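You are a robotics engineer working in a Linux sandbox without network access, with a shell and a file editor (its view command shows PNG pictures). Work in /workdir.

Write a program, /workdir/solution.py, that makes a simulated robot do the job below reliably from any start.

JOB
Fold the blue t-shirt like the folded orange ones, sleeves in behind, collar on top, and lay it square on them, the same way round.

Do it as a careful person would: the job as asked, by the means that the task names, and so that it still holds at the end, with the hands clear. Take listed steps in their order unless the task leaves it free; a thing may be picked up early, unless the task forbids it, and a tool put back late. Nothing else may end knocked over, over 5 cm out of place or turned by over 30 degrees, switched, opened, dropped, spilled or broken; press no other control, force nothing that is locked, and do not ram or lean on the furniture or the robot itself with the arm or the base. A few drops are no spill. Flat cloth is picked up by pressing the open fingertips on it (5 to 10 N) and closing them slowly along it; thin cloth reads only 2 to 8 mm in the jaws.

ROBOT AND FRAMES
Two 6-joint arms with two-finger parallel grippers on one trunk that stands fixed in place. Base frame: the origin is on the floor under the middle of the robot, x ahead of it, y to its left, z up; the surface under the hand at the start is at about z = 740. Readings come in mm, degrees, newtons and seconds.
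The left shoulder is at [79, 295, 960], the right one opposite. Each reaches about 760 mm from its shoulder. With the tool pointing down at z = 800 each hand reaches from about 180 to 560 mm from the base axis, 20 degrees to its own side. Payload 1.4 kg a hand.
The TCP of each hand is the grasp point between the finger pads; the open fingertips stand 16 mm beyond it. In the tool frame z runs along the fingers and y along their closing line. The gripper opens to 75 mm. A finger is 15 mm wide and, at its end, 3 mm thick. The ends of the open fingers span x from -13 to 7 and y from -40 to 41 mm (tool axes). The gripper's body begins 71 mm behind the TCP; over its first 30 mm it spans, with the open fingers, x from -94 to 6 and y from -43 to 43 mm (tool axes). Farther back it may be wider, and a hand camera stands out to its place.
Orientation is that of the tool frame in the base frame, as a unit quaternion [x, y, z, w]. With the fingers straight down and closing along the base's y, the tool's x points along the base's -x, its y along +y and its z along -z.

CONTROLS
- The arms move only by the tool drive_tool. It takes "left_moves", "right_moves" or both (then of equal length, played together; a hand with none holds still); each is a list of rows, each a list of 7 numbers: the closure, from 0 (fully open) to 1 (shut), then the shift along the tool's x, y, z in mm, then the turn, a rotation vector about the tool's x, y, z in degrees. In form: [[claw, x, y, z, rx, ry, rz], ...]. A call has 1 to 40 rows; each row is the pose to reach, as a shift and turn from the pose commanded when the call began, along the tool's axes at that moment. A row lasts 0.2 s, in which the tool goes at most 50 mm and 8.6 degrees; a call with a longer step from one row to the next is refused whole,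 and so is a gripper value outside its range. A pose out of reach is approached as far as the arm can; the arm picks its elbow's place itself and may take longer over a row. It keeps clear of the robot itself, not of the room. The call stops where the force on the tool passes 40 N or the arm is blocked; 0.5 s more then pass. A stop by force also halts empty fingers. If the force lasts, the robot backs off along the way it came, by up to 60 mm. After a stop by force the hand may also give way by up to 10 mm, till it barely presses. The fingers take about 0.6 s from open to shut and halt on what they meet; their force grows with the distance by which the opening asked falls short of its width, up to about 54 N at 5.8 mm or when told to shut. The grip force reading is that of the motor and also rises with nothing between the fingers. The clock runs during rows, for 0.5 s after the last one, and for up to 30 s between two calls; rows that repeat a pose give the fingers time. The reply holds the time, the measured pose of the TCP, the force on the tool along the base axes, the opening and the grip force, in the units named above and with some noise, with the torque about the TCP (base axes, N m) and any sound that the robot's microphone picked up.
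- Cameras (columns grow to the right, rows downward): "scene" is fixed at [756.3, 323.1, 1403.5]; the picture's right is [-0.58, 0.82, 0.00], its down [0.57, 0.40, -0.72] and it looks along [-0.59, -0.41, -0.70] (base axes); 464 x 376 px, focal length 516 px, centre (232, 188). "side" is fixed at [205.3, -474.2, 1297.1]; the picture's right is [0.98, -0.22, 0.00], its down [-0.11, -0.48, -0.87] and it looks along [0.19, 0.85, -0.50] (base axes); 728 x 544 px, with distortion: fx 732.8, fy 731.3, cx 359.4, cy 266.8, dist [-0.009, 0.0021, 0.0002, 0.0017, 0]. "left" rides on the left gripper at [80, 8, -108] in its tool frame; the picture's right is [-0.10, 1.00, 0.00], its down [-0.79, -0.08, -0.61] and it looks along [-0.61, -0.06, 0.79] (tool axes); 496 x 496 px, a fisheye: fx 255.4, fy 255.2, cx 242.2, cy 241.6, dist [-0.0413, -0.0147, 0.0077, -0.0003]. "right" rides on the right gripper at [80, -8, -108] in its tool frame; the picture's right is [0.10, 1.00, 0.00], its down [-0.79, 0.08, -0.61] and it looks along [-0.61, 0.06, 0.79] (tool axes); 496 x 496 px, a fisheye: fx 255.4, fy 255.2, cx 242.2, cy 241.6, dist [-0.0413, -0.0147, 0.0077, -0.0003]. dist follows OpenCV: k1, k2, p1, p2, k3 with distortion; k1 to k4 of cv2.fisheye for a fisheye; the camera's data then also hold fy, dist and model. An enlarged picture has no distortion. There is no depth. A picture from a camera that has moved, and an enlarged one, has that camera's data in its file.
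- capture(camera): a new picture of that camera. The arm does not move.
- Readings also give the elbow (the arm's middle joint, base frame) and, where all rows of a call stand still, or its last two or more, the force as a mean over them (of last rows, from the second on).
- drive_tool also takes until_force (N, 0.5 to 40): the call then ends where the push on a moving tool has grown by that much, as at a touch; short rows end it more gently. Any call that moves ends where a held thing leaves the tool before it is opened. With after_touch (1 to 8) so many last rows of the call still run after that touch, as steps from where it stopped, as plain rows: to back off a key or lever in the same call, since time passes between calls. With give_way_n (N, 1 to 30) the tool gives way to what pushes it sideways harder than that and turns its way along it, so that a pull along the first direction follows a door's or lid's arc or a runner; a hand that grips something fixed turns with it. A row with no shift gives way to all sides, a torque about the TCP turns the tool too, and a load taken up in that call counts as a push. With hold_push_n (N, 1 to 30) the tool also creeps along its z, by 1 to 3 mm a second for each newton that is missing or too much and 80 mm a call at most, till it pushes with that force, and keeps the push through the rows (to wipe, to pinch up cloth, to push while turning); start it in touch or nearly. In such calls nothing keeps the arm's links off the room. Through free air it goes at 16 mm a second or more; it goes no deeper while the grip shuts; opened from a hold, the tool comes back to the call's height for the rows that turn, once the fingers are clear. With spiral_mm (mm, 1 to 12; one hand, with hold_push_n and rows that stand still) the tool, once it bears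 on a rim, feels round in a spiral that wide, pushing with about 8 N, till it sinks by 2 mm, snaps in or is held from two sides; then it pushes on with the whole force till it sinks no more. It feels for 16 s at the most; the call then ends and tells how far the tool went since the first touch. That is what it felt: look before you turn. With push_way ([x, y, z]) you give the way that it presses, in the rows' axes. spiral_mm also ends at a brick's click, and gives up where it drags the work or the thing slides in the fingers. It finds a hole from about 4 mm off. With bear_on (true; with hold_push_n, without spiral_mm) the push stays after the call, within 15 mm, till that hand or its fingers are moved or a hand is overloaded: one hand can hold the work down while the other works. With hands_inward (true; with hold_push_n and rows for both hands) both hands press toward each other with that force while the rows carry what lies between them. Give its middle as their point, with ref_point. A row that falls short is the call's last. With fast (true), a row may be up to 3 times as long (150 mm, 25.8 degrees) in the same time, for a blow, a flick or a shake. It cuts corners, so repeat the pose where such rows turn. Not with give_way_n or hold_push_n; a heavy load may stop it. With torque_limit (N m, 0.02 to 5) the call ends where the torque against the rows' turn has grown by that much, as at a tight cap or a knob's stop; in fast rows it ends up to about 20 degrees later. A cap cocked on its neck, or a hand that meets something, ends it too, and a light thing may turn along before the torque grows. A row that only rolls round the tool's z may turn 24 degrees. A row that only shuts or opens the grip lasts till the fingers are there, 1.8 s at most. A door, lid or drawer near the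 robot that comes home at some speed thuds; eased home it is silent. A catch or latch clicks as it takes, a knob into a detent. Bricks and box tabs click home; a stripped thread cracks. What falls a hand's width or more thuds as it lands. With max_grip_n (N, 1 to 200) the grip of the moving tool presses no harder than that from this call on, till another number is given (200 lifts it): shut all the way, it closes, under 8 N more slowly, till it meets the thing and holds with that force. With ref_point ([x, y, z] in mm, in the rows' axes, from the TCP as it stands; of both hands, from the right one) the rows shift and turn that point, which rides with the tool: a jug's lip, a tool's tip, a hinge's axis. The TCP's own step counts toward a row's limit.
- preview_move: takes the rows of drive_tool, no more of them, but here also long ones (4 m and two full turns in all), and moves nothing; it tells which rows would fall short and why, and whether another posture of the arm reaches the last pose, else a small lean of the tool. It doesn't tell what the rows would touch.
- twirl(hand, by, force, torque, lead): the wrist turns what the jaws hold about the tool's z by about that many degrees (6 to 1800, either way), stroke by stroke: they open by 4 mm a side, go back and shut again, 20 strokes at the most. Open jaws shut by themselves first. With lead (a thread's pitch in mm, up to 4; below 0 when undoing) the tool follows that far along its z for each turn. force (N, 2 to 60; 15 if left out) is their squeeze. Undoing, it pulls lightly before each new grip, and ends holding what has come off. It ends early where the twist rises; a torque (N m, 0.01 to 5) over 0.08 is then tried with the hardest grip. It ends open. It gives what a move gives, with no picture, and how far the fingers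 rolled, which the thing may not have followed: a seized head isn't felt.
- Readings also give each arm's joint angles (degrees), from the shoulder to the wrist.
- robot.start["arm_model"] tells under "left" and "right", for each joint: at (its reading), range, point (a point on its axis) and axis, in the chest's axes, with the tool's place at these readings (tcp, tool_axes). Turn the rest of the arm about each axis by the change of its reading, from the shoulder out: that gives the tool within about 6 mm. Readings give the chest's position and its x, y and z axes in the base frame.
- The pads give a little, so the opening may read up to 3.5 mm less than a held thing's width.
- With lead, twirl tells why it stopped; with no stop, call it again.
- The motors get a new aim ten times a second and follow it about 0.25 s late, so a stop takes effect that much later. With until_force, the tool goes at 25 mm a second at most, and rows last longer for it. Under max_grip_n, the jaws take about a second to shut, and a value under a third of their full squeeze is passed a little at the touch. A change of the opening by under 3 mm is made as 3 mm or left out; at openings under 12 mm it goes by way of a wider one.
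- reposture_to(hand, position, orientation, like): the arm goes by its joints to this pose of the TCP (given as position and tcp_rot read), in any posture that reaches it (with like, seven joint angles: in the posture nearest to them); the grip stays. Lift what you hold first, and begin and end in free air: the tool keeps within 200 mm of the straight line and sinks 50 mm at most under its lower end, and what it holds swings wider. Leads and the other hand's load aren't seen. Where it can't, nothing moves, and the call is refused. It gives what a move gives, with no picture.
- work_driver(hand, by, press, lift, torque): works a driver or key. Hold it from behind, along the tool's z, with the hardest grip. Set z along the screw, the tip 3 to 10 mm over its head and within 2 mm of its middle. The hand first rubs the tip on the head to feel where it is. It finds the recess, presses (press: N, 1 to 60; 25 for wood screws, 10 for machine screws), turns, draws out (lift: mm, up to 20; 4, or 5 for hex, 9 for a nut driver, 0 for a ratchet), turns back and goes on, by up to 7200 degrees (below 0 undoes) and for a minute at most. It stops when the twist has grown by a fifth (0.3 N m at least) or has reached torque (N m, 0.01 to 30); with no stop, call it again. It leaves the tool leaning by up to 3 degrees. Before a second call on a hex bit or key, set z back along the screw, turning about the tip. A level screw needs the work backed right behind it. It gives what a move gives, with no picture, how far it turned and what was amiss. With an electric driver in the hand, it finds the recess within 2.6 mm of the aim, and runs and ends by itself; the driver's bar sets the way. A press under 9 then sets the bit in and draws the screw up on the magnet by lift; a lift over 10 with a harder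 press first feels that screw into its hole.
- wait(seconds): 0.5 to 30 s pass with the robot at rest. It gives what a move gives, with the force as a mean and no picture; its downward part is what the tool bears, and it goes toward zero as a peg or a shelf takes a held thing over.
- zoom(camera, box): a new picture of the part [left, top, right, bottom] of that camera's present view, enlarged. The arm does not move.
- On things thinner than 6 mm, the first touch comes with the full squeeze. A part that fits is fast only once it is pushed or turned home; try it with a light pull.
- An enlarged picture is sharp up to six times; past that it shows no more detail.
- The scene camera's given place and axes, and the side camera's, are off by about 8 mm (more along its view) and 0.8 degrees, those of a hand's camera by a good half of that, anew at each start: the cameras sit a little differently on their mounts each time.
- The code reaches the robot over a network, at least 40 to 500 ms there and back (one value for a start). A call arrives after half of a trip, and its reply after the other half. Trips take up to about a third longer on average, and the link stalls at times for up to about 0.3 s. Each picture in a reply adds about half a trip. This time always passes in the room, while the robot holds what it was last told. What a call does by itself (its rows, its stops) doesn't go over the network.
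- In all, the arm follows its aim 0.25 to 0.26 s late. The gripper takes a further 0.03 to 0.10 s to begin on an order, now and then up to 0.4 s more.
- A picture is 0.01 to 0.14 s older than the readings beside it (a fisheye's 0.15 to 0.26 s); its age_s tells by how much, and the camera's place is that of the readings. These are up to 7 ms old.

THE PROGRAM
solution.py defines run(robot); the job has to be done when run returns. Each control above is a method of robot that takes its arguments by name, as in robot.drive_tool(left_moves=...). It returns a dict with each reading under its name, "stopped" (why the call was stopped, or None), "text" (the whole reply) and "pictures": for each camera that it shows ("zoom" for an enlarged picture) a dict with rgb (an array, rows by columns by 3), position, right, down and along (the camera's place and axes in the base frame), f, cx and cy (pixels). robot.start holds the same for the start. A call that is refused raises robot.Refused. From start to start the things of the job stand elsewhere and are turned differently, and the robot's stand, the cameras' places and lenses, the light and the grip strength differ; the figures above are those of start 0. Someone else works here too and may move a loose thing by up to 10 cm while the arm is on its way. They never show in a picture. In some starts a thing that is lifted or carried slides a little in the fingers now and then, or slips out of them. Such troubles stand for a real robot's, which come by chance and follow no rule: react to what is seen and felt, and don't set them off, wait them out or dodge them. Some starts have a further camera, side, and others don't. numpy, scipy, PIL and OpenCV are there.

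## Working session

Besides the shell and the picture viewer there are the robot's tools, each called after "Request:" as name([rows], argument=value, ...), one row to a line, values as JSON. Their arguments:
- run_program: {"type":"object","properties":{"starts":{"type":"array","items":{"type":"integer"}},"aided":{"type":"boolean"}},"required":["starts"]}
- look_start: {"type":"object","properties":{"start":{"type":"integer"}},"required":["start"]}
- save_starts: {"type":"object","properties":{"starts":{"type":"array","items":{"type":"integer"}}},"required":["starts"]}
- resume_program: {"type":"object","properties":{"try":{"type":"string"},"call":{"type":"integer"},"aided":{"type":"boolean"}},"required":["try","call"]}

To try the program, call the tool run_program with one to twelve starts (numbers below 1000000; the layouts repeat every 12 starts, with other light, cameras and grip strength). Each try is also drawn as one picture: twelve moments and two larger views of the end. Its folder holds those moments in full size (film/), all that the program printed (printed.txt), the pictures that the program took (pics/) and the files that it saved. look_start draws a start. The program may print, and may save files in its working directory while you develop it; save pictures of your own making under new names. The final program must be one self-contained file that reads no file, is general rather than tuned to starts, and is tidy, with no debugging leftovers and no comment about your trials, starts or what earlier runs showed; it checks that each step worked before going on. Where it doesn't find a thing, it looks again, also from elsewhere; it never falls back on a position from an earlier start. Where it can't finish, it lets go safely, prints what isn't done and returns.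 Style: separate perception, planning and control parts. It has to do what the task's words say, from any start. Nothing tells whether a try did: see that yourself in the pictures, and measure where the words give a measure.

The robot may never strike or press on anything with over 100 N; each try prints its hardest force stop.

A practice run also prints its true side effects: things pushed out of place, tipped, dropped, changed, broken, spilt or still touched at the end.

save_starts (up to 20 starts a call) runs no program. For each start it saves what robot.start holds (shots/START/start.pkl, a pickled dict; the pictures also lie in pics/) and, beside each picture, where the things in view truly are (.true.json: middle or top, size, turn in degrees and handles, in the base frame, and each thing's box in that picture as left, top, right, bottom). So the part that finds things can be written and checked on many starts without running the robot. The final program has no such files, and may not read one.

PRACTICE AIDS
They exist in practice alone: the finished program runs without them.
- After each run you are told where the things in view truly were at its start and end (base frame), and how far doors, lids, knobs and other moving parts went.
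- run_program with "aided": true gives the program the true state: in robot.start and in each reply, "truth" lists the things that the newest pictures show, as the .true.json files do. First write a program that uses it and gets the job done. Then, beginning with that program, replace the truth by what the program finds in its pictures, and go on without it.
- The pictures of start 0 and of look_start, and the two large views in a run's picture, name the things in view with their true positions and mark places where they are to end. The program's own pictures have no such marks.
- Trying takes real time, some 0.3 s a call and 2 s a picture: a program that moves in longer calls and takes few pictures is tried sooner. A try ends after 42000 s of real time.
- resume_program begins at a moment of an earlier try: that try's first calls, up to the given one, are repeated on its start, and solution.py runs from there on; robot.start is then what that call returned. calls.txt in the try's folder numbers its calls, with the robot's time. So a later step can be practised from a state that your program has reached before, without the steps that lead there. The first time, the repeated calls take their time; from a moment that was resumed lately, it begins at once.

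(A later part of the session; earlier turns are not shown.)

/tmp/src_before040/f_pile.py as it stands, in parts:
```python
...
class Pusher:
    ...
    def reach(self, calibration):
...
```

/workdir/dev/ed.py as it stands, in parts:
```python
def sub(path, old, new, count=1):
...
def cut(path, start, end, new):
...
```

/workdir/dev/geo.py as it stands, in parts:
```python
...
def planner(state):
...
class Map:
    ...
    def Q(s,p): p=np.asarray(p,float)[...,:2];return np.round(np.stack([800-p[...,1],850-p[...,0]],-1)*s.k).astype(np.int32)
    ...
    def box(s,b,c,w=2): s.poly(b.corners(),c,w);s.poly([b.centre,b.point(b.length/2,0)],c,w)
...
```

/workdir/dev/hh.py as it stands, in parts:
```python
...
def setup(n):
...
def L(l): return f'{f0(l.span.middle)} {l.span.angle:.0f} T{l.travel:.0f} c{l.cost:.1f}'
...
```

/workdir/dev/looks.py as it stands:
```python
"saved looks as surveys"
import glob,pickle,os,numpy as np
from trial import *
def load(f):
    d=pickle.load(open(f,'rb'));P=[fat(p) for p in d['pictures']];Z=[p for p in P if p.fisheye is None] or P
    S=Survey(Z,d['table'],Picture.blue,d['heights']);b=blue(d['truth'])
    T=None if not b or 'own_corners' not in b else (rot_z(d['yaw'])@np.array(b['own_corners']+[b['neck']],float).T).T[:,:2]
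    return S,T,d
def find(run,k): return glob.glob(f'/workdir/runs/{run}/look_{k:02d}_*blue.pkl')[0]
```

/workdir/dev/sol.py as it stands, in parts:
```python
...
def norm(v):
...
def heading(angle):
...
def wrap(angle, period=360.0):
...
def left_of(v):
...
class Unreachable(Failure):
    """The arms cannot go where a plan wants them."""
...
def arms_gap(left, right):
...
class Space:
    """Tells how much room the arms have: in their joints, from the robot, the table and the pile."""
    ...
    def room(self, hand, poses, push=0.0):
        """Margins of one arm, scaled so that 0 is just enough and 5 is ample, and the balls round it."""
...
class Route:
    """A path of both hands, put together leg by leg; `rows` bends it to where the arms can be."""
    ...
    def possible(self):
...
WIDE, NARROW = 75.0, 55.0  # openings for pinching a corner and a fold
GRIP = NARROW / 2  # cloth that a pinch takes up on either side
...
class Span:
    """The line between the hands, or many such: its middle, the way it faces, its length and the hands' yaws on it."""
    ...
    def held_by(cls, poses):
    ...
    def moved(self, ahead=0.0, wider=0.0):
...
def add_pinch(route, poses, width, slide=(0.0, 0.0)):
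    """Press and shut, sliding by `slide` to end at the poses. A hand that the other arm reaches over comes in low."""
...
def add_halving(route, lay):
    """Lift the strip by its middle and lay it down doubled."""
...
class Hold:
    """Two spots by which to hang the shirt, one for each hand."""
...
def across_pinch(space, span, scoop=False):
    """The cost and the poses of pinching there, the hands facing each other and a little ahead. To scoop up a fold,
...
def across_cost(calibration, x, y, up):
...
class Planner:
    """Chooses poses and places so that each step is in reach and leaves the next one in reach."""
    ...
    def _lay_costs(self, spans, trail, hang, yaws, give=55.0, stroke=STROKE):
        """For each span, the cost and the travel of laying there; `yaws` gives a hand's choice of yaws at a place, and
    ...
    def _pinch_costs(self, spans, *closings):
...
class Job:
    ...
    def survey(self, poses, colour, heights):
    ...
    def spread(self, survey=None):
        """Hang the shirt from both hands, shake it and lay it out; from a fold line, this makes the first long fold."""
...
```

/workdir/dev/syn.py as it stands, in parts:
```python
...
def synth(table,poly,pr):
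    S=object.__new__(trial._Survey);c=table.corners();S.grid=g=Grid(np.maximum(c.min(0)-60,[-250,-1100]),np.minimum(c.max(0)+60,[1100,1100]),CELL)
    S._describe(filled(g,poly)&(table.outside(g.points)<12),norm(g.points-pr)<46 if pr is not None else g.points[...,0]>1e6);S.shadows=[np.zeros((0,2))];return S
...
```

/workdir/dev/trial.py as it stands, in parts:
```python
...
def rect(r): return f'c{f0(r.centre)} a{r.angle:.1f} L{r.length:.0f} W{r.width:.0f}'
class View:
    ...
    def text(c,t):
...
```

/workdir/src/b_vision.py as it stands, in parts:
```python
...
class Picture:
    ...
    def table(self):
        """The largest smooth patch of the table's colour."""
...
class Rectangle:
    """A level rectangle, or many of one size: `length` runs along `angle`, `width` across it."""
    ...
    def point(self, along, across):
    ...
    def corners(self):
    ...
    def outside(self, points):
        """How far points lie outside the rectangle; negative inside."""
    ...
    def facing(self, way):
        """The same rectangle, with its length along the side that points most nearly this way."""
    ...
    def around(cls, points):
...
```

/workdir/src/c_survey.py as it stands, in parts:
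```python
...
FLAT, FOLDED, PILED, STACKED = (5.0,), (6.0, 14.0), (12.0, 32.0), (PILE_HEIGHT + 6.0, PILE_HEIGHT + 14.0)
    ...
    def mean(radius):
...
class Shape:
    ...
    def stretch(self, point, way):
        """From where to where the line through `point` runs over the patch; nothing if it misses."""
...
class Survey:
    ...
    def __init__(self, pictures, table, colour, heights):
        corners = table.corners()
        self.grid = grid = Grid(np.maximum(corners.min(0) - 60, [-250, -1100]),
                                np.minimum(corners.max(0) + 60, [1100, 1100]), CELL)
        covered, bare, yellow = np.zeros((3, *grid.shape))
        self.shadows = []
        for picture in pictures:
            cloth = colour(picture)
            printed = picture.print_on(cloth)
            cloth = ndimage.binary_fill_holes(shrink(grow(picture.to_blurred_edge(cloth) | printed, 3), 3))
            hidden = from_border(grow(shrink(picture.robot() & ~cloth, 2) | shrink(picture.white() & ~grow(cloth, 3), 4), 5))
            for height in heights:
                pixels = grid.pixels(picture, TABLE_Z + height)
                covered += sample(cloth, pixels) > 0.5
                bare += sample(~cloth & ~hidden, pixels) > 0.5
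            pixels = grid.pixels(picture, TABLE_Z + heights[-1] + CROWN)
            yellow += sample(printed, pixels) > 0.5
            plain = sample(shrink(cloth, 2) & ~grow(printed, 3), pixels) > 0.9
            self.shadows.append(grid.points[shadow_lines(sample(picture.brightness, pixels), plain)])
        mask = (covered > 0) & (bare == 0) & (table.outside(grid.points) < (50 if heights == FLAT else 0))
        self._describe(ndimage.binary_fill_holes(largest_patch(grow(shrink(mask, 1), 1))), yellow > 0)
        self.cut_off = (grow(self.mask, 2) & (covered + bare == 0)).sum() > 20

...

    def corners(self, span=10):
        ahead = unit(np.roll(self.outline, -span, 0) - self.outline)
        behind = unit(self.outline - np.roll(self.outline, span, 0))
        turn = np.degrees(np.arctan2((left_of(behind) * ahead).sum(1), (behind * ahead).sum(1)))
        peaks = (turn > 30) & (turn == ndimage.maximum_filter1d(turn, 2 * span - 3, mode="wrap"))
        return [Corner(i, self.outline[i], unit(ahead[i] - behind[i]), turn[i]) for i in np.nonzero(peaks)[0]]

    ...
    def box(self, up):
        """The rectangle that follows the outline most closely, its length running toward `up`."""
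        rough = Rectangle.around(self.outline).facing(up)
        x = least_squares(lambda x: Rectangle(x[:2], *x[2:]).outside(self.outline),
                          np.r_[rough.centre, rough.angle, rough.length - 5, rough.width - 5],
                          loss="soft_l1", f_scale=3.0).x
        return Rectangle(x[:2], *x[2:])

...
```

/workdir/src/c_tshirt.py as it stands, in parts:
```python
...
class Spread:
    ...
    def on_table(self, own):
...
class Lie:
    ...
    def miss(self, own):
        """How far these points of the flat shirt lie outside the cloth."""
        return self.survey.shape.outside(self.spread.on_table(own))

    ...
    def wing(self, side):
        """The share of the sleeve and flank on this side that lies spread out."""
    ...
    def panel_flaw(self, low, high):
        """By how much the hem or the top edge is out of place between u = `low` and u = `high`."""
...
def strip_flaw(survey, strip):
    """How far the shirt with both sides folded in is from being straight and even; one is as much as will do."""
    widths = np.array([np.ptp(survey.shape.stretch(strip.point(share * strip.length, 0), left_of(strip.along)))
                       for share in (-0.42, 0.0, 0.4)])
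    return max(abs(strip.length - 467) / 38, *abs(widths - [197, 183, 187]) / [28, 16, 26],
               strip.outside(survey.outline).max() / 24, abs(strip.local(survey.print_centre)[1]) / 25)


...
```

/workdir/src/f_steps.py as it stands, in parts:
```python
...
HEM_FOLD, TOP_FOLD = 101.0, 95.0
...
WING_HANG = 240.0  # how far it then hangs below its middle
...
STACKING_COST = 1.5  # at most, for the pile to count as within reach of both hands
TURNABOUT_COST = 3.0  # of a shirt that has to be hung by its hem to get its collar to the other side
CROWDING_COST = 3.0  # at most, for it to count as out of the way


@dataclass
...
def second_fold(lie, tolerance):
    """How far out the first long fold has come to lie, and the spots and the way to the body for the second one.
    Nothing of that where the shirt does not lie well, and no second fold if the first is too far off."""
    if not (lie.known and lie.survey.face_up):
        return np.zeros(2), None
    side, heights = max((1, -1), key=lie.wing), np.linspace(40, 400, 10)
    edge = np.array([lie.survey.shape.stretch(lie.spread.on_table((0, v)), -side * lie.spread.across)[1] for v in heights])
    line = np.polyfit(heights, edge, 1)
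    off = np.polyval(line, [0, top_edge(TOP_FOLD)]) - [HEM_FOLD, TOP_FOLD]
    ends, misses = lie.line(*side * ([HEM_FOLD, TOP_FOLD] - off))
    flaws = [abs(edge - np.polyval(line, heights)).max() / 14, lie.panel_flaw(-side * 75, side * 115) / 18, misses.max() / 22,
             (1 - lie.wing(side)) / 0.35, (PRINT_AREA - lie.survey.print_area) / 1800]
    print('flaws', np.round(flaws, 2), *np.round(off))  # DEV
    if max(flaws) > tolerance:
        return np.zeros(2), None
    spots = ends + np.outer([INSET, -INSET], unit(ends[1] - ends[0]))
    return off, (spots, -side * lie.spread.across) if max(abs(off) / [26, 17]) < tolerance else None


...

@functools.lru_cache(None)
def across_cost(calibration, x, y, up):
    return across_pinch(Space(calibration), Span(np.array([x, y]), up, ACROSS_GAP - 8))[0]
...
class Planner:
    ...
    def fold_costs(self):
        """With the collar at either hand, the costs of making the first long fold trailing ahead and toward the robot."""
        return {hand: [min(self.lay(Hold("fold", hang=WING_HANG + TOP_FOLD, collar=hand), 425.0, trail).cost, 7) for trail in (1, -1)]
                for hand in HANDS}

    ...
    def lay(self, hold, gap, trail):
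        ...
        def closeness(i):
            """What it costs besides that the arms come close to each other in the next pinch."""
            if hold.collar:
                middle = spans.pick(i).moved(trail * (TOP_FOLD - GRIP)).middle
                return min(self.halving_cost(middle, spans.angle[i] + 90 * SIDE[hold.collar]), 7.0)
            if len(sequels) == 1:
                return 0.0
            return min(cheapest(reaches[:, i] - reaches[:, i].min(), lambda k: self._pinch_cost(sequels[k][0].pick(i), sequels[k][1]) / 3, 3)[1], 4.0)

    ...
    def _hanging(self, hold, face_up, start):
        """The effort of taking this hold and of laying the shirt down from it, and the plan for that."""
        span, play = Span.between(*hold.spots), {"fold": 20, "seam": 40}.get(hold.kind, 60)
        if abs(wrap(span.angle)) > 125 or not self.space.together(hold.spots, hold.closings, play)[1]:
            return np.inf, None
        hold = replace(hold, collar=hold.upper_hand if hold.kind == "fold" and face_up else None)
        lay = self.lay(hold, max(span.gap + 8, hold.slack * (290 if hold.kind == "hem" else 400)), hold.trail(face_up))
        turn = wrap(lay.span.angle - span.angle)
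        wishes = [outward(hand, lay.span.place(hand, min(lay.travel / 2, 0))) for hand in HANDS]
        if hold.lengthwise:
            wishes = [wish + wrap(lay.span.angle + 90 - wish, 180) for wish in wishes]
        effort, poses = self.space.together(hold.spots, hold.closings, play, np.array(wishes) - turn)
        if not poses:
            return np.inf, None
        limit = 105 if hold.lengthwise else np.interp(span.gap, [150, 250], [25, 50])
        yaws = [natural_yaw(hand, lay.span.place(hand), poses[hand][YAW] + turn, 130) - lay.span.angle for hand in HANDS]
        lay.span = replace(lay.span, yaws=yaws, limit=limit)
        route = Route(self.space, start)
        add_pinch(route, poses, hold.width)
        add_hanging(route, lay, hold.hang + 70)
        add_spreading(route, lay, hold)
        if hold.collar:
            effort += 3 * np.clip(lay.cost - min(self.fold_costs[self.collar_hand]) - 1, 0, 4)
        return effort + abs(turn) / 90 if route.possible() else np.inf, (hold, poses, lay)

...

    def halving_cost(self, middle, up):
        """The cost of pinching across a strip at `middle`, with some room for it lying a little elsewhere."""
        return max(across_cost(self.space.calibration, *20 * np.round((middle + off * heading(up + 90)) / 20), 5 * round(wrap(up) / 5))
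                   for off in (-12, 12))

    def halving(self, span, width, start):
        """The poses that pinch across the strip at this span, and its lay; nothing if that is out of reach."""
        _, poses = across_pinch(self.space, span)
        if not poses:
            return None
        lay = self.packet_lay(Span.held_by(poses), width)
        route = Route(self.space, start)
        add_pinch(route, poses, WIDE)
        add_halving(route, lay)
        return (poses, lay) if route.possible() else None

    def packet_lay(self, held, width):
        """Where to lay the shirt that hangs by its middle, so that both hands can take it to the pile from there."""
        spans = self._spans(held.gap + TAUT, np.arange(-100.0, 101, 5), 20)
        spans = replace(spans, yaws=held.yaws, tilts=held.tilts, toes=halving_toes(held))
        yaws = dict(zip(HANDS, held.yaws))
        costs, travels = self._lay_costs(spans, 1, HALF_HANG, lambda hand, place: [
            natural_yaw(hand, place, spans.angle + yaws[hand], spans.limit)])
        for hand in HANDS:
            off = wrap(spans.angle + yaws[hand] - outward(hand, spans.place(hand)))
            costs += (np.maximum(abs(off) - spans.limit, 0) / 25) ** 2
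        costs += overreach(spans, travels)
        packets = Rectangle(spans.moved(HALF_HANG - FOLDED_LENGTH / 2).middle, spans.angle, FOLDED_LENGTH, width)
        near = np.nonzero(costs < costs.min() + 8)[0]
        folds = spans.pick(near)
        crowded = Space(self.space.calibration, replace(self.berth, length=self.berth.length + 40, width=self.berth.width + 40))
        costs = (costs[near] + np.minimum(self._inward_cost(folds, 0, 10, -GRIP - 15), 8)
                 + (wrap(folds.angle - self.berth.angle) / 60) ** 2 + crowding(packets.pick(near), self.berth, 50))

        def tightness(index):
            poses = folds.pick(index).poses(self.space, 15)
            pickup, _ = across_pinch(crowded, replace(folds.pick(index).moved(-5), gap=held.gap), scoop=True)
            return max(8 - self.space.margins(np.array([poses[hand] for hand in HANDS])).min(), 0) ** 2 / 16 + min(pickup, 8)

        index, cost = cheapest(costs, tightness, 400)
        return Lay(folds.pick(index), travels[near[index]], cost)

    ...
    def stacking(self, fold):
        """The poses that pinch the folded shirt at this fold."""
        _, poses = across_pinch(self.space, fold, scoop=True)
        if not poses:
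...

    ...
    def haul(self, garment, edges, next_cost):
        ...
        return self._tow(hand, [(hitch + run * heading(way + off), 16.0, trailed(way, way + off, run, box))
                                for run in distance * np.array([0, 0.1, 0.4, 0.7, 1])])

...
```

```bash
cd /workdir/dev; export OMP_NUM_THREADS=1; sed -n 20,40p geo.py; cat > /tmp/t.py <<'EOF'
import sys;sys.path.insert(0,'/workdir/dev')
from hh import *
ims=[]
for st in (100,112,104):
    P,d=planner(glob.glob(f'/workdir/runs/041_start{st}/state*')[0][14:-4]);free=Planner(Space(P.space.calibration),None)
    print(st,'home',L(P.home),'free',L(free.home),P.fold_costs,free.fold_costs)
    if st!=112:
        M=Map(P,.45);l=P.lay(Hold("fold", hang=WING_HANG + TOP_FOLD, collar='left'),425,1);print(L(l))
        M.box(Rectangle(l.span.moved(68).middle,l.span.angle+90,470,185),(255,0,0))
        for x in range(200,640,20):
            for y in range(-500,100,20):
                c=[across_cost(P.space.calibration,x,y,u) for u in (100,)]
                if min(c)<9: cv2.circle(M.im,tuple(M.Q((x,y)).tolist()),2,(0,int(255-min(c)*25),0),-1)
        ims.append(M.im[:,250:])
cv2.imwrite('/tmp/m.png',np.hstack(ims))
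EOF
python3 /tmp/t.py
```

```text
    def text(s,p,t,c=(0,0,0)): cv2.putText(s.im,str(t),tuple(s.Q(p).tolist()),0,.4,c,1)
    def box(s,b,c,w=2): s.poly(b.corners(),c,w);s.poly([b.centre,b.point(b.length/2,0)],c,w)
if __name__=='__main__':
    I=[]
    for n,st in ST.items():
        P,d=planner(st);m=Map(P,.42);h=P.home;m.poly([h.span.place(x) for x in HANDS],(255,0,0),2);m.text(d['whereabouts'],'heap');print(n,rect(P.table),h,rect(P.space.pile),P.stacking_cost(P.space.pile));m.box(P.berth,(0,0,255),1);I.append(m.im)
    cv2.imwrite('/tmp/m.png',np.hstack(I))
100 home [320, -280] 10 T350 c6.9 free [320, -280] 10 T350 c6.9 {'left': [np.float64(5.2582107160590565), np.float64(7.0)], 'right': [7, np.float64(7.0)]} {'left': [np.float64(5.2582107160590565), np.float64(7.0)], 'right': [7, np.float64(7.0)]}
[360, -200] 0 T360 c5.3
112 home [320, -280] 10 T350 c6.8 free [320, -280] 10 T350 c6.8 {'left': [np.float64(4.633585172593904), np.float64(7.0)], 'right': [7, np.float64(7.0)]} {'left': [np.float64(4.633585172593904), np.float64(7.0)], 'right': [7, np.float64(7.0)]}
104 home [320, -260] 10 T350 c5.3 free [320, -260] 10 T350 c5.3 {'left': [np.float64(2.7350552783738205), np.float64(6.299669665541705)], 'right': [np.float64(7.0), np.float64(7.0)]} {'left': [np.float64(2.7350552783738205), np.float64(6.299669665541705)], 'right': [np.float64(7.0), np.float64(7.0)]}
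[360, -220] 0 T360 c2.7
```

View /tmp/m.png

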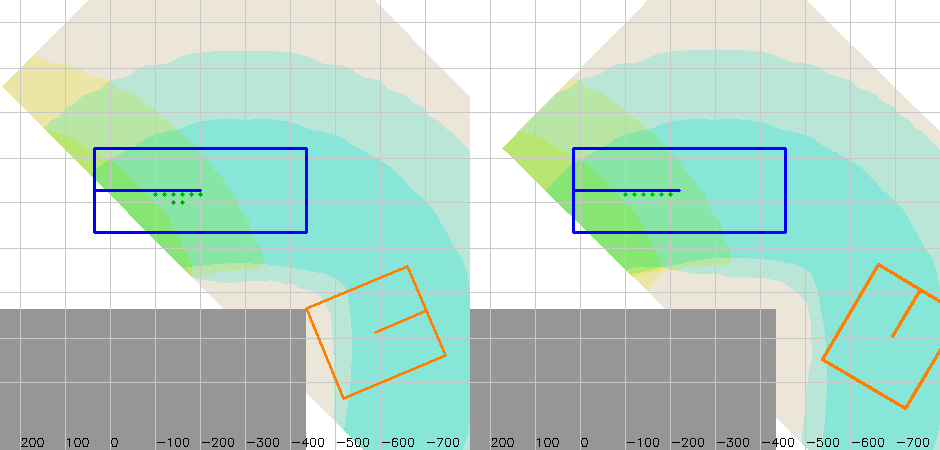

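```bash
cd /workdir/dev; export OMP_NUM_THREADS=1; grep -n "def overhang" -A8 ../src/*.py; grep -n "def crowding" -A10 ../src/*.py; grep -h ">> tow" ../runs/038*/log.txt ../runs/040*/log.txt | cut -c1-150 | head -20; cat > /tmp/t.py <<'EOF'
import sys;sys.path.insert(0,'/workdir/dev')
from hh import *
P,d=planner(glob.glob(f'/workdir/runs/041_start100/state*')[0][14:-4])
def one(u):
    M=Map(P,.6);M.text((700,190),u);out=[]
    for x in range(220,600,20):
        for y in range(-440,40,20):
            o=P.table.outside(Rectangle(np.array([x,y]),u,470,185).corners()).max()
            if o>60: continue
            c=across_cost(P.space.calibration,x,y,u)
            if c<9: cv2.putText(M.im,str(int(c)),tuple((M.Q((x,y))+[-3,4]).tolist()),0,.35,(0,0,0) if o<10 else (0,0,255),1)
    return M.im[70:420,360:780]
from multiprocessing import Pool
with Pool(2) as p: I=p.map(one,[0,20,35,50,65,80,95,110])
cv2.imwrite('/tmp/m.png',np.vstack([np.hstack(I[:4]),np.hstack(I[4:])]))
EOF
time python3 /tmp/t.py
```

```text
../src/f_pile.py:24:def overhang(table, points, margin=10.0):
../src/f_pile.py-25-    return (np.maximum(table.outside(points) + margin, 0) / 50) ** 2
../src/f_pile.py-26-
../src/f_pile.py-27-
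../src/f_pile.py-28-def crowding(boxes, other, margin=25.0):
../src/f_pile.py-29-    corners = other.corners().reshape(4, *[1] * np.ndim(boxes.angle), 2)
../src/f_pile.py-30-    gap = np.minimum(other.outside(boxes.corners()).min(0), boxes.outside(corners).min(0))
../src/f_pile.py-31-    return (np.maximum(margin - np.minimum(gap, other.outside(boxes.centre)), 0) / 16) ** 2
../src/f_pile.py-32-
../src/f_pile.py:28:def crowding(boxes, other, margin=25.0):
../src/f_pile.py-29-    corners = other.corners().reshape(4, *[1] * np.ndim(boxes.angle), 2)
../src/f_pile.py-30-    gap = np.minimum(other.outside(boxes.corners()).min(0), boxes.outside(corners).min(0))
../src/f_pile.py-31-    return (np.maximum(margin - np.minimum(gap, other.outside(boxes.centre)), 0) / 16) ** 2
../src/f_pile.py-32-
../src/f_pile.py-33-
../src/f_pile.py-34-def misplacement(boxes, home):
../src/f_pile.py-35-    """One where the boxes are as far from home as they may be left."""
../src/f_pile.py-36-    return np.hypot(norm(boxes.centre - home.centre) / 28, wrap(boxes.angle - home.angle) / 17)
../src/f_pile.py-37-
../src/f_pile.py-38-
>> tow left [([458, 209], 16, 92), ([456, 211], 16, 92), ([450, 217], 16, 94), ([443, 223], 16, 95), ([436, 229], 16, 96)]
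>> tow right [([476, -194], 16, 275), ([458, -198], 16, 271), ([406, -210], 16, 262), ([353, -221], 16, 253), ([300, -232], 16, 244)]
>> tow right [([465, -184], 16, 271), ([448, -188], 16, 267), ([396, -203], 16, 258), ([344, -217], 16, 250), ([291, -232], 16, 242)]
>> tow left [([480, 183], 16, 81), ([480, 186], 16, 81), ([482, 195], 16, 81), ([483, 203], 16, 81), ([485, 212], 16, 81)]
>> tow left [([482, 191], 16, 80), ([483, 193], 16, 80), ([484, 202], 16, 80), ([486, 211], 16, 80), ([487, 220], 16, 80)]
>> tow left [([484, 218], 16, 81), ([485, 221], 16, 81), ([486, 230], 16, 81), ([488, 239], 16, 81), ([489, 248], 16, 81)]
>> tow left [([390, -86], 16, 100), ([399, -61], 16, 98), ([426, 16], 16, 92), ([454, 92], 16, 87), ([481, 168], 16, 83)]
>> tow left [([408, 219], 16, 99), ([407, 225], 16, 99), ([404, 243], 16, 99), ([401, 261], 16, 99), ([399, 279], 16, 99)]
>> tow left [([393, 264], 16, 100), ([392, 267], 16, 100), ([391, 276], 16, 100), ([389, 285], 16, 100), ([388, 294], 16, 100)]
>> tow left [([457, -104], 16, -80), ([458, -107], 16, -80), ([463, -115], 16, -79), ([468, -122], 16, -78), ([473, -130], 16, -78)]
>> tow left [([389, 212], 16, 111), ([384, 215], 16, 111), ([367, 222], 16, 114), ([351, 229], 16, 116), ([335, 237], 16, 118)]
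real	0m12.640s
user	0m22.423s
sys	0m1.820s
```

View /tmp/m.png

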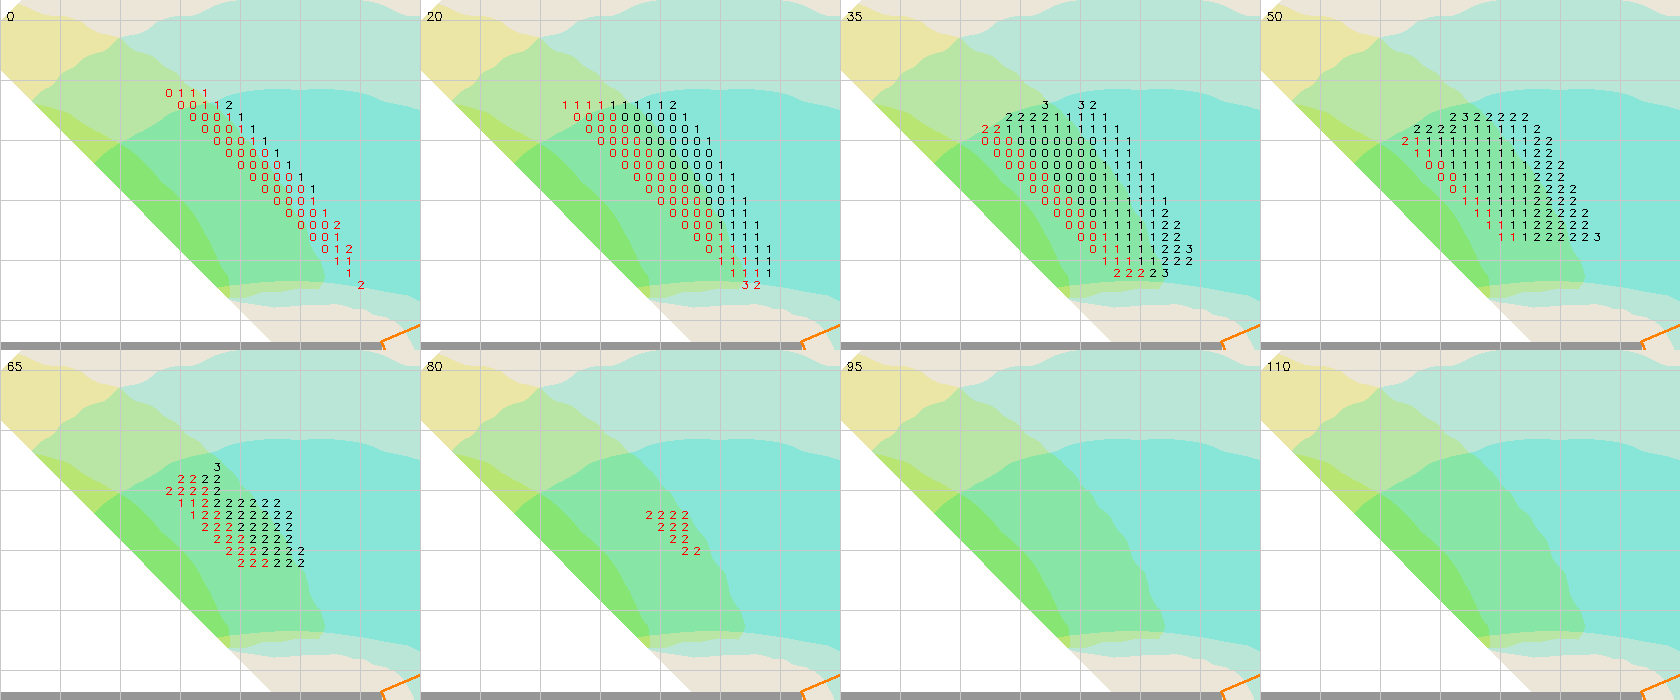

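```bash
cd /workdir/dev; export OMP_NUM_THREADS=1; cat > /tmp/t.py <<'EOF'
import sys;sys.path.insert(0,'/workdir/dev')
from hh import *
for st,c in ((104,[(428,-200,90),(416,-200,90),(440,-200,90),(428,-200,80),(440,-220,65),(480,-180,50)]),(97,[(455,20,-75),(455,20,-85)])):
    P,d=planner(glob.glob(f'/workdir/runs/041_start{st}/state*')[0][14:-4])
    for x,y,u in c:
        k,p=across_pinch(P.space,Span(np.array([x,y]),u,116))
        if p: print(st,x,y,u,round(k,1),[f0(q[3:5]) for q in p.values()],f0(Span.held_by(p).skews),'gap',f0(arms_gap(*(P.space.room(h,p[h])[1] for h in HANDS))),'over',f0(P.table.outside(Rectangle(np.array([x,y]),u,470,185).corners()).max()))
        else: print(st,x,y,u,None)
EOF
python3 /tmp/t.py; grep -n "STEP halve\|>> tow\|LOOK.*halve\|>> frame" ../runs/038_start79/log.txt | cut -c1-110 | tail -18; grep -n ">> tow\|LOOK.*halve\|>> frame" ../runs/040_start85/log.txt | cut -c1-110 | head -9; grep -n "def cheapest" -A14 ../src/*.py | cut -d- -f3-; grep -n "def leading_with" -A6 ../src/*.py| cut -d- -f3-
```

```text
104 428 -200 90 2.2 [[-5, 45], [0, 0]] [-5, 0] gap 16 over 35
104 416 -200 90 2.4 [[-5, 45], [0, 0]] [-5, 0] gap 16 over 44
104 440 -200 90 2.2 [[-5, 45], [0, 0]] [-5, 0] gap 16 over 27
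104 428 -200 80 2.1 [[-5, 45], [-15, 0]] [5, 5] gap 15 over 14
104 440 -220 65 2.0 [[-20, 45], [-30, 0]] [5, 5] gap 15 over -52
104 480 -180 50 2.0 [[-50, 45], [120, 10]] [-10, 20] gap 21 over -37
97 455 20 -75 2.0 [[-145, 0], [0, 30]] [20, 15] gap 16 over -114
97 455 20 -85 None
221:>> frame c[461, -20] a80.0 L456 W181
237:>> frame c[422, 98] a-9.7 L235 W218
310:>> STEP halve call 278 t 486.0
316:>> LOOK 21_halve_blue area 89800 print 5356 cut False centre [445, -32] {'corners': [[507.0, -280.0, 750.0
318:>> frame c[447, -20] a80.8 L466 W196
322:>> tow left [([480, 183], 16, 81), ([480, 186], 16, 81), ([482, 195], 16, 81), ([483, 203], 16, 81), ([485
326:>> STEP halve call 288 t 514.2
332:>> LOOK 22_halve_blue area 89962 print 4962 cut False centre [446, -22] {'corners': [[505.0, -273.0, 750.0
334:>> frame c[448, -12] a80.5 L466 W195
338:>> tow left [([482, 191], 16, 80), ([483, 193], 16, 80), ([484, 202], 16, 80), ([486, 211], 16, 80), ([487
342:>> STEP halve call 298 t 540.6
348:>> LOOK 23_halve_blue area 89406 print 5300 cut False centre [449, 1] {'corners': [[508.0, -253.0, 750.0],
350:>> frame c[451, 13] a80.8 L471 W193
354:>> tow left [([484, 218], 16, 81), ([485, 221], 16, 81), ([486, 230], 16, 81), ([488, 239], 16, 81), ([489
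358:>> STEP halve call 308 t 565.9
364:>> LOOK 24_halve_blue area 89350 print 5400 cut False centre [453, 27] {'corners': [[512.0, -227.0, 750.0]
366:>> frame c[455, 38] a80.7 L469 W193
382:>> frame c[417, 122] a27.5 L239 W190
285:>> LOOK 17_halve_blue area 85293 print 6093 cut False centre [439, 20] {'corners': [[408.0, -236.0, 746.0]
287:>> frame c[441, 13] a-77.2 L463 W183
309:>> LOOK 18_halve_blue area 81293 print 5656 cut False centre [436, 32] {'corners': [[375.0, -201.0, 746.0]
311:>> frame c[437, 24] a-81.4 L450 W181
313:>> tow left [([408, 219], 16, 99), ([407, 225], 16, 99), ([404, 243], 16, 99), ([401, 261], 16, 99), ([399
323:>> LOOK 19_halve_blue area 83862 print 6081 cut False centre [426, 71] {'corners': [[380.0, -176.0, 747.0]
325:>> frame c[428, 65] a-80.1 L459 W181
327:>> tow left [([393, 264], 16, 100), ([392, 267], 16, 100), ([391, 276], 16, 100), ([389, 285], 16, 100), (
337:>> LOOK 20_halve_blue area 84031 print 6037 cut False centre [420, 99] {'corners': [[375.0, -147.0, 747.0]
../src/f_pile.py:14:def cheapest(costs, extra, limit=200):
    """The index at which the costs, with an `extra` cost that is dear to reckon, are least, and that total."""
    best = (int(np.argmin(costs)), np.inf)
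    for index in np.argsort(costs)[:limit]:
        if costs[index] >= best[1]:
            break
        best = min(best, (index, costs[index] + extra(index)), key=lambda found: found[1])
    return best


def overhang(table, points, margin=10.0):
    return (np.maximum(table.outside(points) + margin, 0) / 50) ** 2


def crowding(boxes, other, margin=25.0):
../src/f_pile.py:39:def leading_with(box, turn):
    """The box as it is moved: its length runs toward the edge that lies `turn` (quarter turns, in degrees) from its top."""
    sides = (box.width, box.length) if turn % 180 else (box.length, box.width)
    return Rectangle(box.centre, box.angle + turn, *sides)


def shoved(box, drift, bend, run):
```

```bash
cd /workdir/dev; export OMP_NUM_THREADS=1; cat > strp.py <<'EOF'
"where the strip lies against the fold lay: strp.py runs"
import sys,re,glob,numpy as np
for run in sys.argv[1:]:
  for d in sorted(glob.glob(f'/workdir/runs/{run}_start*')):
    lay=None
    for l in open(d+'/log.txt'):
        m=re.match(r'>> HOLD fold.*gap (\d+) .* lay \[(.*?), (.*?)\] (\S+) (\S+) \S+ (left|right)',l)
        if m: lay=list(map(float,m.groups()[:5]))+[m.group(6)]
        elif l.startswith('>> HOLD'): lay=None
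        m=re.match(r'>> frame c\[(.*?), (.*?)\] a(\S+) L(\d+)',l)
        if m and lay:
            x,y,a,L=map(float,m.groups());g,X,Y,A,T,c=lay;u=np.array([np.cos(np.radians(a)),np.sin(np.radians(a))]);w=np.array([x,y])+u*(L/2-246)-[X,Y];h=np.sign(T)*np.array([np.cos(np.radians(A)),np.sin(np.radians(A))])
            print(d[-11:],c,int(T),'across',round(w@h),'along',round(w@u),'turn',round((a-A-(90 if c=='left' else -90)+180)%360-180));lay=None
EOF
python3 strp.py 038 040
```

```text
038_start73 left -371 across 81 along -18 turn -1
038_start74 left -346 across 74 along -7 turn 2
038_start74 left -346 across 77 along 10 turn 1
038_start75 left -321 across 97 along 23 turn -6
038_start75 left -321 across 71 along 7 turn -1
038_start75 left -321 across 85 along 6 turn 1
038_start78 right 371 across 54 along -3 turn -2
038_start79 left 371 across 48 along 3 turn 2
038_start79 left -371 across 81 along -12 turn 0
038_start79 left 371 across 86 along 1 turn 1
038_start80 right 371 across 69 along -13 turn -5
038_start81 right 371 across 65 along -6 turn -6
038_start82 left -346 across 84 along -9 turn -1
038_start82 right 371 across 56 along -5 turn -2
040_start84 right -371 across 74 along 4 turn 5
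040_start85 right -371 across 83 along -6 turn -2
040_start87 right 371 across 76 along -5 turn -4
040_start90 right 371 across 74 along -5 turn -2
040_start90 right 371 across 70 along -3 turn 0
040_start91 right -371 across 64 along -3 turn 2
040_start91 right -371 across 49 along 5 turn -1
040_start93 right -371 across 80 along 3 turn 0
040_start94 right -371 across 88 along 3 turn -1
040_start95 right -371 across 77 along 8 turn 0
```

```bash
cd /workdir/dev; export OMP_NUM_THREADS=1; cat > /tmp/e.py <<'EOF'
from ed import *
sub('c_survey.py','''        corners = table.corners()
''','''        self.table, corners = table, table.corners()
''')
sub('c_survey.py','(50 if heights == FLAT else 0)','(0 if heights == PILED else 50)')
sub('c_survey.py','''    def corners(self, span=10):''','''    def borne(self, points):
        """Whether these points are over the table; beyond its edge cloth droops, and its outline tells nothing."""
        return self.table.outside(points) < -3

    def corners(self, span=10):''')
sub('c_survey.py','''        rough = Rectangle.around(self.outline).facing(up)
        x = least_squares(lambda x: Rectangle(x[:2], *x[2:]).outside(self.outline),''','''        rough, borne = Rectangle.around(self.outline).facing(up), self.borne(self.outline)
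        x = least_squares(lambda x: Rectangle(x[:2], *x[2:]).outside(self.outline) * np.where(borne, 1.0, 0.05),''')
sub('c_tshirt.py','''        return self.survey.shape.outside(self.spread.on_table(own))''','''        points = self.spread.on_table(own)
        return self.survey.shape.outside(points) * self.survey.borne(points)''')
cut('c_tshirt.py','''    widths = np.array([np.ptp(survey.shape.stretch(strip''','''               strip.outside(survey.outline)''','''    middles, across = [strip.point(share * strip.length, 0) for share in (-0.42, 0.0, 0.4)], left_of(strip.along)
    sides = np.array([middle + survey.shape.stretch(middle, across)[:, None] * across for middle in middles])
    misses = abs(norm(sides[:, 1] - sides[:, 0]) - [197, 183, 187]) * survey.borne(sides).all(1)
    return max(abs(strip.length - 467) / 38, *misses / [28, 16, 26],
''')
sub('f_steps.py','''    line = np.polyfit(heights, edge, 1)
''','''    weights = np.where(lie.survey.borne(lie.spread.on_table(np.c_[-side * edge, heights])), 1.0, 0.1)
    line = np.polyfit(heights, edge, 1, w=weights)
''')
sub('f_steps.py','flaws = [abs(edge - np.polyval(line, heights)).max() / 14, lie.panel_flaw(-side * 75, side * 115) / 18, misses.max() / 22,\n             (1 - lie.wing(side))','flaws = [max(weights * abs(edge - np.polyval(line, heights))) / 14, lie.panel_flaw(-side * 75, side * 115) / 18,\n             misses.max() / 22, (1 - lie.wing(side))')
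cut('f_steps.py','''    def halving_cost''','''    def packet_lay''','''    def halving_cost(self, middle, up):
        """The cost of pinching across a strip at `middle`, with some room for it lying a little elsewhere."""
        def cost(place):
            return across_cost(self.space.calibration, *15 * np.round(place / 15), 5 * round(wrap(up) / 5))

        if cost(middle) == np.inf:
            return np.inf
        return np.mean([min(cost(middle + 15 * heading(up + turn)), 10) for turn in (0, 90, 180, 270)])

    def halving(self, span, width, start):
        """The poses that pinch across the strip at this span, and its lay; nothing if that is out of reach."""
        for poses in across_pinches(self.space, span):
            lay = self.packet_lay(Span.held_by(poses), width)
            route = Route(self.space, start)
            add_pinch(route, poses, WIDE)
            add_halving(route, lay)
            if route.possible():
                return poses, lay
        return None

''')
sub('f_steps.py','''@functools.lru_cache(None)
def across_cost''','''def across_pinches(space, span, scoop=False):
    """The poses that pinch there, and then those that pinch a little off, with more room between the arms."""
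    for ahead, wider in ((0, 0), (0, 8), (7, 15), (0 if scoop else -10, 15)):
        _, poses = across_pinch(space, span.moved(ahead, wider), scoop)
        if poses:
            yield poses


@functools.lru_cache(None)
def across_cost''')
cut('f_steps.py','''        _, poses = across_pinch(self.space, fold, scoop=True)''','''        if not poses:
            raise Unreachable("the folded''','''        poses = next(across_pinches(self.space, fold, scoop=True), None)
''')
sub('f_steps.py','''moved(trail * (TOP_FOLD - GRIP)).middle''','''moved(trail * (HEM_FOLD - GRIP)).middle''')
sub('f_steps.py','SIDE[hold.collar]), 7.0)','SIDE[hold.collar]), TOWING_COST)')
sub('f_steps.py','''[min(self.lay(Hold("fold", hang=WING_HANG + TOP_FOLD, collar=hand), 425.0, trail).cost, 7) for''','''[self.lay(Hold("fold", hang=WING_HANG + TOP_FOLD, collar=hand), 425.0, trail).cost for''')
sub('f_steps.py','CROWDING_COST = 3.0  # at most, for it to count as out of the way\n','')
sub('f_steps.py','TURNABOUT_COST = 3.0','CROWDING_COST = 3.0  # at most, for it to count as out of the way\nTOWING_COST = 10.0  # of a strip that has to be drawn to where both hands reach its middle\nTURNABOUT_COST = 3.0')
sub('f_steps.py','''for run in distance * np.array([0, 0.1, 0.4, 0.7, 1])''','''for run in (distance + GRIP / 2) * np.array([0, 0.1, 0.4, 0.7, 1])''')
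sub('/workdir/dev/syn.py','c=table.corners();S.grid','S.table=table;c=table.corners();S.grid')
EOF
PYTHONPATH=. python3 /tmp/e.py && python3 build.py; grep -n "def surv" -A4 mk32.py; cat > /tmp/t.py <<'EOF'
import sys;sys.path.insert(0,'/workdir/dev')
from hh import *
def one(n):
    if n<12: P,d=setup(n)
    else: P,d=planner(glob.glob(f'/workdir/runs/041_start{n}/state*')[0][14:-4])
    t=time.time();c=P.collar_hand;t=time.time()-t;t1=time.time()
    return f'{n} {c} {np.round(list(P.fold_costs.values()),1).tolist()} {t:.0f}s '+' | '.join(L(P.lay(Hold("fold", hang=WING_HANG + TOP_FOLD, collar=c),425,tr)) for tr in(1,-1))+f' {time.time()-t1:.0f}s'
from multiprocessing import Pool
with Pool(2) as p:
    for x in p.imap(one,[*range(12),88,100,112,104,116]): print(x)
EOF
time python3 /tmp/t.py
```

```text
12:def surv(r):
13-    S=object.__new__(trial._Survey);S.__dict__.update(r['S']);c=r['table'].corners();S.grid=Grid(np.maximum(c.min(0)-60,[-250,-1100]),np.minimum(c.max(0)+60,[1100,1100]),CELL)
14-    S.mask=np.unpackbits(S.mask)[:np.prod(r['shape'])].reshape(r['shape'])>0;S.shape=Shape(S.grid,S.mask);return S
15-if __name__=='__main__':
16-    R=pickle.load(open('masks2.pkl','rb')) if os.path.exists('masks2.pkl') else [];have={r['f'] for r in R}
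0 right [[6.0, 4.6], [2.0, 2.6]] 29s [360, 160] 5 T360 c2.0 | [500, 140] -10 T-360 c2.6 1s
1 right [[2.1, 2.3], [1.9, 2.1]] 35s [340, 0] 10 T360 c1.9 | [520, 40] 15 T-360 c2.1 1s
2 right [[2.3, 4.8], [2.1, 4.2]] 31s [360, 100] 10 T360 c2.1 | [500, 140] -10 T-360 c4.2 1s
3 right [[2.2, 7.3], [1.9, 3.9]] 27s [360, 100] 10 T360 c1.9 | [500, 140] -10 T-360 c3.9 1s
4 left [[10.1, 10.0], [10.1, 10.0]] 18s [360, -340] 15 T360 c10.1 | [520, -300] 35 T-360 c10.0 1s
5 right [[10.0, 10.0], [2.6, 8.2]] 18s [360, 200] 0 T360 c2.6 | [520, 200] 0 T-360 c8.2 1s
6 right [[2.0, 3.6], [2.1, 3.8]] 36s [360, -20] 15 T360 c2.1 | [520, 20] 15 T-360 c3.8 1s
7 right [[1.8, 2.1], [2.6, 2.6]] 37s [360, 100] 10 T360 c2.6 | [500, 60] 20 T-360 c2.6 1s
8 left [[2.8, 8.8], [10.0, 10.0]] 18s [360, -200] 0 T360 c2.8 | [520, -200] 0 T-360 c8.8 1s
9 right [[6.8, 10.0], [2.3, 4.3]] 28s [360, 100] 10 T360 c2.3 | [500, 140] -10 T-360 c4.3 1s
10 right [[7.4, 8.2], [1.9, 3.2]] 29s [360, 140] 5 T360 c1.9 | [500, 140] -10 T-360 c3.2 1s
11 right [[10.0, 4.5], [2.3, 2.8]] 25s [360, 180] 0 T360 c2.3 | [500, 180] -5 T-360 c2.8 1s
88 left [[5.7, 10.0], [10.1, 10.0]] 17s [340, -220] -5 T335 c5.7 | [520, -320] 30 T-360 c10.0 1s
100 left [[5.3, 10.0], [10.1, 10.0]] 17s [360, -200] 0 T360 c5.3 | [520, -320] 30 T-360 c10.0 1s
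112 left [[5.0, 10.0], [10.0, 10.0]] 17s [360, -200] 0 T360 c5.0 | [520, -300] 35 T-360 c10.0 1s
104 left [[2.9, 8.3], [10.0, 10.0]] 20s [360, -200] 0 T360 c2.9 | [500, -240] -5 T-360 c8.3 1s
116 left [[2.7, 8.6], [10.0, 10.0]] 20s [360, -200] 0 T360 c2.7 | [520, -200] 0 T-360 c8.6 1s
real	3m41.688s
user	6m39.653s
sys	0m24.606s
```

```bash
cd /workdir/dev; export OMP_NUM_THREADS=1; sed -i "s/S.__dict__.update(r\['S'\]);c=/S.__dict__.update(r['S']);S.table=r['table'];c=/" mk32.py; cat > /tmp/t.py <<'EOF'
import sys;sys.path.insert(0,'/workdir/dev')
from hh import *
for n in (4,100):
    if n<12: P,d=setup(n)
    else: P,d=planner(glob.glob(f'/workdir/runs/041_start{n}/state*')[0][14:-4])
    print(rect(P.table),P.space.calibration.errors, P.table.outside(np.array([360,0.])))
    for u in (80,90):
        print(u)
        for x in range(465,370,-15): print(x,' '.join(f'{min(across_cost(P.space.calibration,x,y,u),9):.0f}' for y in range(-90,-290,-15)))
    for a in (-10,-5,0,5):
        for x,y in ((340,-180),(340,-220),(360,-180),(360,-220)):
            s=Span(np.array([[x,y]],float),np.array([a],float),425.)
            c,t=P._lay_costs(s,1,335,lambda h,p:(s.angle+90,s.angle-90),20.)
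            print(a,x,y,c,t,P._pinch_costs(s.moved(153),s.angle),end=' | ')
        print()
EOF
time python3 /tmp/t.py
```

```text
c[434, -490] a44.1 L1313 W719 {'left': array([ 1.5, -0.3,  0.2,  1.3, -0.1, -0.1,  2. ,  0.9, -0.5, -0.4,  0.4,  0.3]), 'right': array([-1.3, -0. , -0. ,  4.6,  2. , -3.5, -1.5, -0.1, -1.5, -0.4,  0.1, -0. ])} 43.761817660320446
80
465 9 9 9 9 9 9 9 9 9 9 9 9 9 9
450 9 9 9 9 9 9 9 9 9 9 9 9 9 9
435 9 9 9 9 9 9 9 9 9 9 9 9 9 9
420 9 9 9 9 9 9 9 9 9 9 9 9 9 9
405 9 9 9 9 9 9 9 9 9 9 9 9 9 9
390 9 9 9 9 9 9 9 9 9 9 9 9 9 9
375 9 9 9 9 9 9 9 9 9 9 9 9 9 9
90
465 9 9 9 9 9 9 9 9 9 9 9 9 9 9
450 9 9 9 9 9 9 9 9 9 9 9 9 9 9
435 9 9 9 9 9 9 9 9 9 9 9 9 9 9
420 9 9 9 9 9 9 9 9 9 9 9 9 9 9
405 9 9 9 9 9 9 9 9 9 9 9 9 9 9
390 9 9 9 9 9 9 9 9 9 9 9 9 9 9
375 9 9 9 9 9 9 9 9 9 9 9 9 9 9
-10 340 -180 [4.5] [335.] [0.] | -10 340 -220 [7.5] [310.] [1.] | -10 360 -180 [8.3] [310.] [13.7] | -10 360 -220 [12.2] [310.] [20.8] | 
-5 340 -180 [4.] [360.] [0.] | -5 340 -220 [3.6] [335.] [0.] | -5 360 -180 [4.5] [335.] [0.] | -5 360 -220 [5.7] [335.] [0.] | 
0 340 -180 [5.1] [360.] [0.] | 0 340 -220 [2.9] [360.] [0.] | 0 360 -180 [4.] [360.] [0.] | 0 360 -220 [2.] [360.] [0.] | 
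5 340 -180 [6.3] [360.] [0.8] | 5 340 -220 [3.8] [360.] [0.] | 5 360 -180 [5.] [360.] [0.1] | 5 360 -220 [2.7] [360.] [0.] | 
c[443, -482] a44.8 L1320 W722 {'left': array([ 1. , -0.4, -0.1,  1.6,  0.4,  0.3, -0.1, -2.9, -1.2, -0.5, -0.1,  0. ]), 'right': array([-0.6, -0.4, -0.2,  4.9,  1.8, -4. ,  1.4, -0.1, -2.9,  0. ,  0. , -0.1])} 40.123357097027224
80
465 9 9 9 9 9 9 9 9 9 3 3 9 9 9
450 9 4 9 3 3 3 3 3 3 3 3 9 9 9
435 3 2 3 9 3 3 3 3 3 3 3 9 9 9
420 4 3 2 3 9 3 3 3 3 3 3 3 9 9
405 9 4 3 3 3 3 3 3 3 3 3 3 9 9
390 9 9 9 9 9 9 9 9 9 9 9 9 9 9
375 9 9 9 9 9 9 9 9 9 9 9 9 9 9
90
465 9 9 9 9 9 9 9 9 9 9 9 9 9 9
450 9 9 9 9 9 9 3 3 3 9 9 9 9 9
435 9 9 2 2 2 2 3 3 3 9 9 9 9 9
420 4 2 2 2 2 2 2 3 3 3 9 9 9 9
405 9 4 3 3 3 3 3 3 3 3 9 9 9 9
390 9 9 9 9 9 9 9 9 9 9 9 9 9 9
375 9 9 9 9 9 9 9 9 9 9 9 9 9 9
-10 340 -180 [4.2] [335.] [0.] | -10 340 -220 [7.4] [310.] [1.2] | -10 360 -180 [8.1] [310.] [14.] | -10 360 -220 [11.7] [310.] [21.1] | 
-5 340 -180 [3.7] [360.] [0.] | -5 340 -220 [3.4] [335.] [0.] | -5 360 -180 [4.3] [335.] [0.] | -5 360 -220 [5.1] [335.] [0.] | 
0 340 -180 [4.8] [360.] [0.] | 0 340 -220 [2.6] [360.] [0.] | 0 360 -180 [3.7] [360.] [0.] | 0 360 -220 [1.8] [360.] [0.] | 
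5 340 -180 [6.] [360.] [0.5] | 5 340 -220 [3.5] [360.] [0.] | 5 360 -180 [4.7] [360.] [0.] | 5 360 -220 [2.5] [360.] [0.] | 
real	0m18.796s
user	0m17.257s
sys	0m1.514s
```

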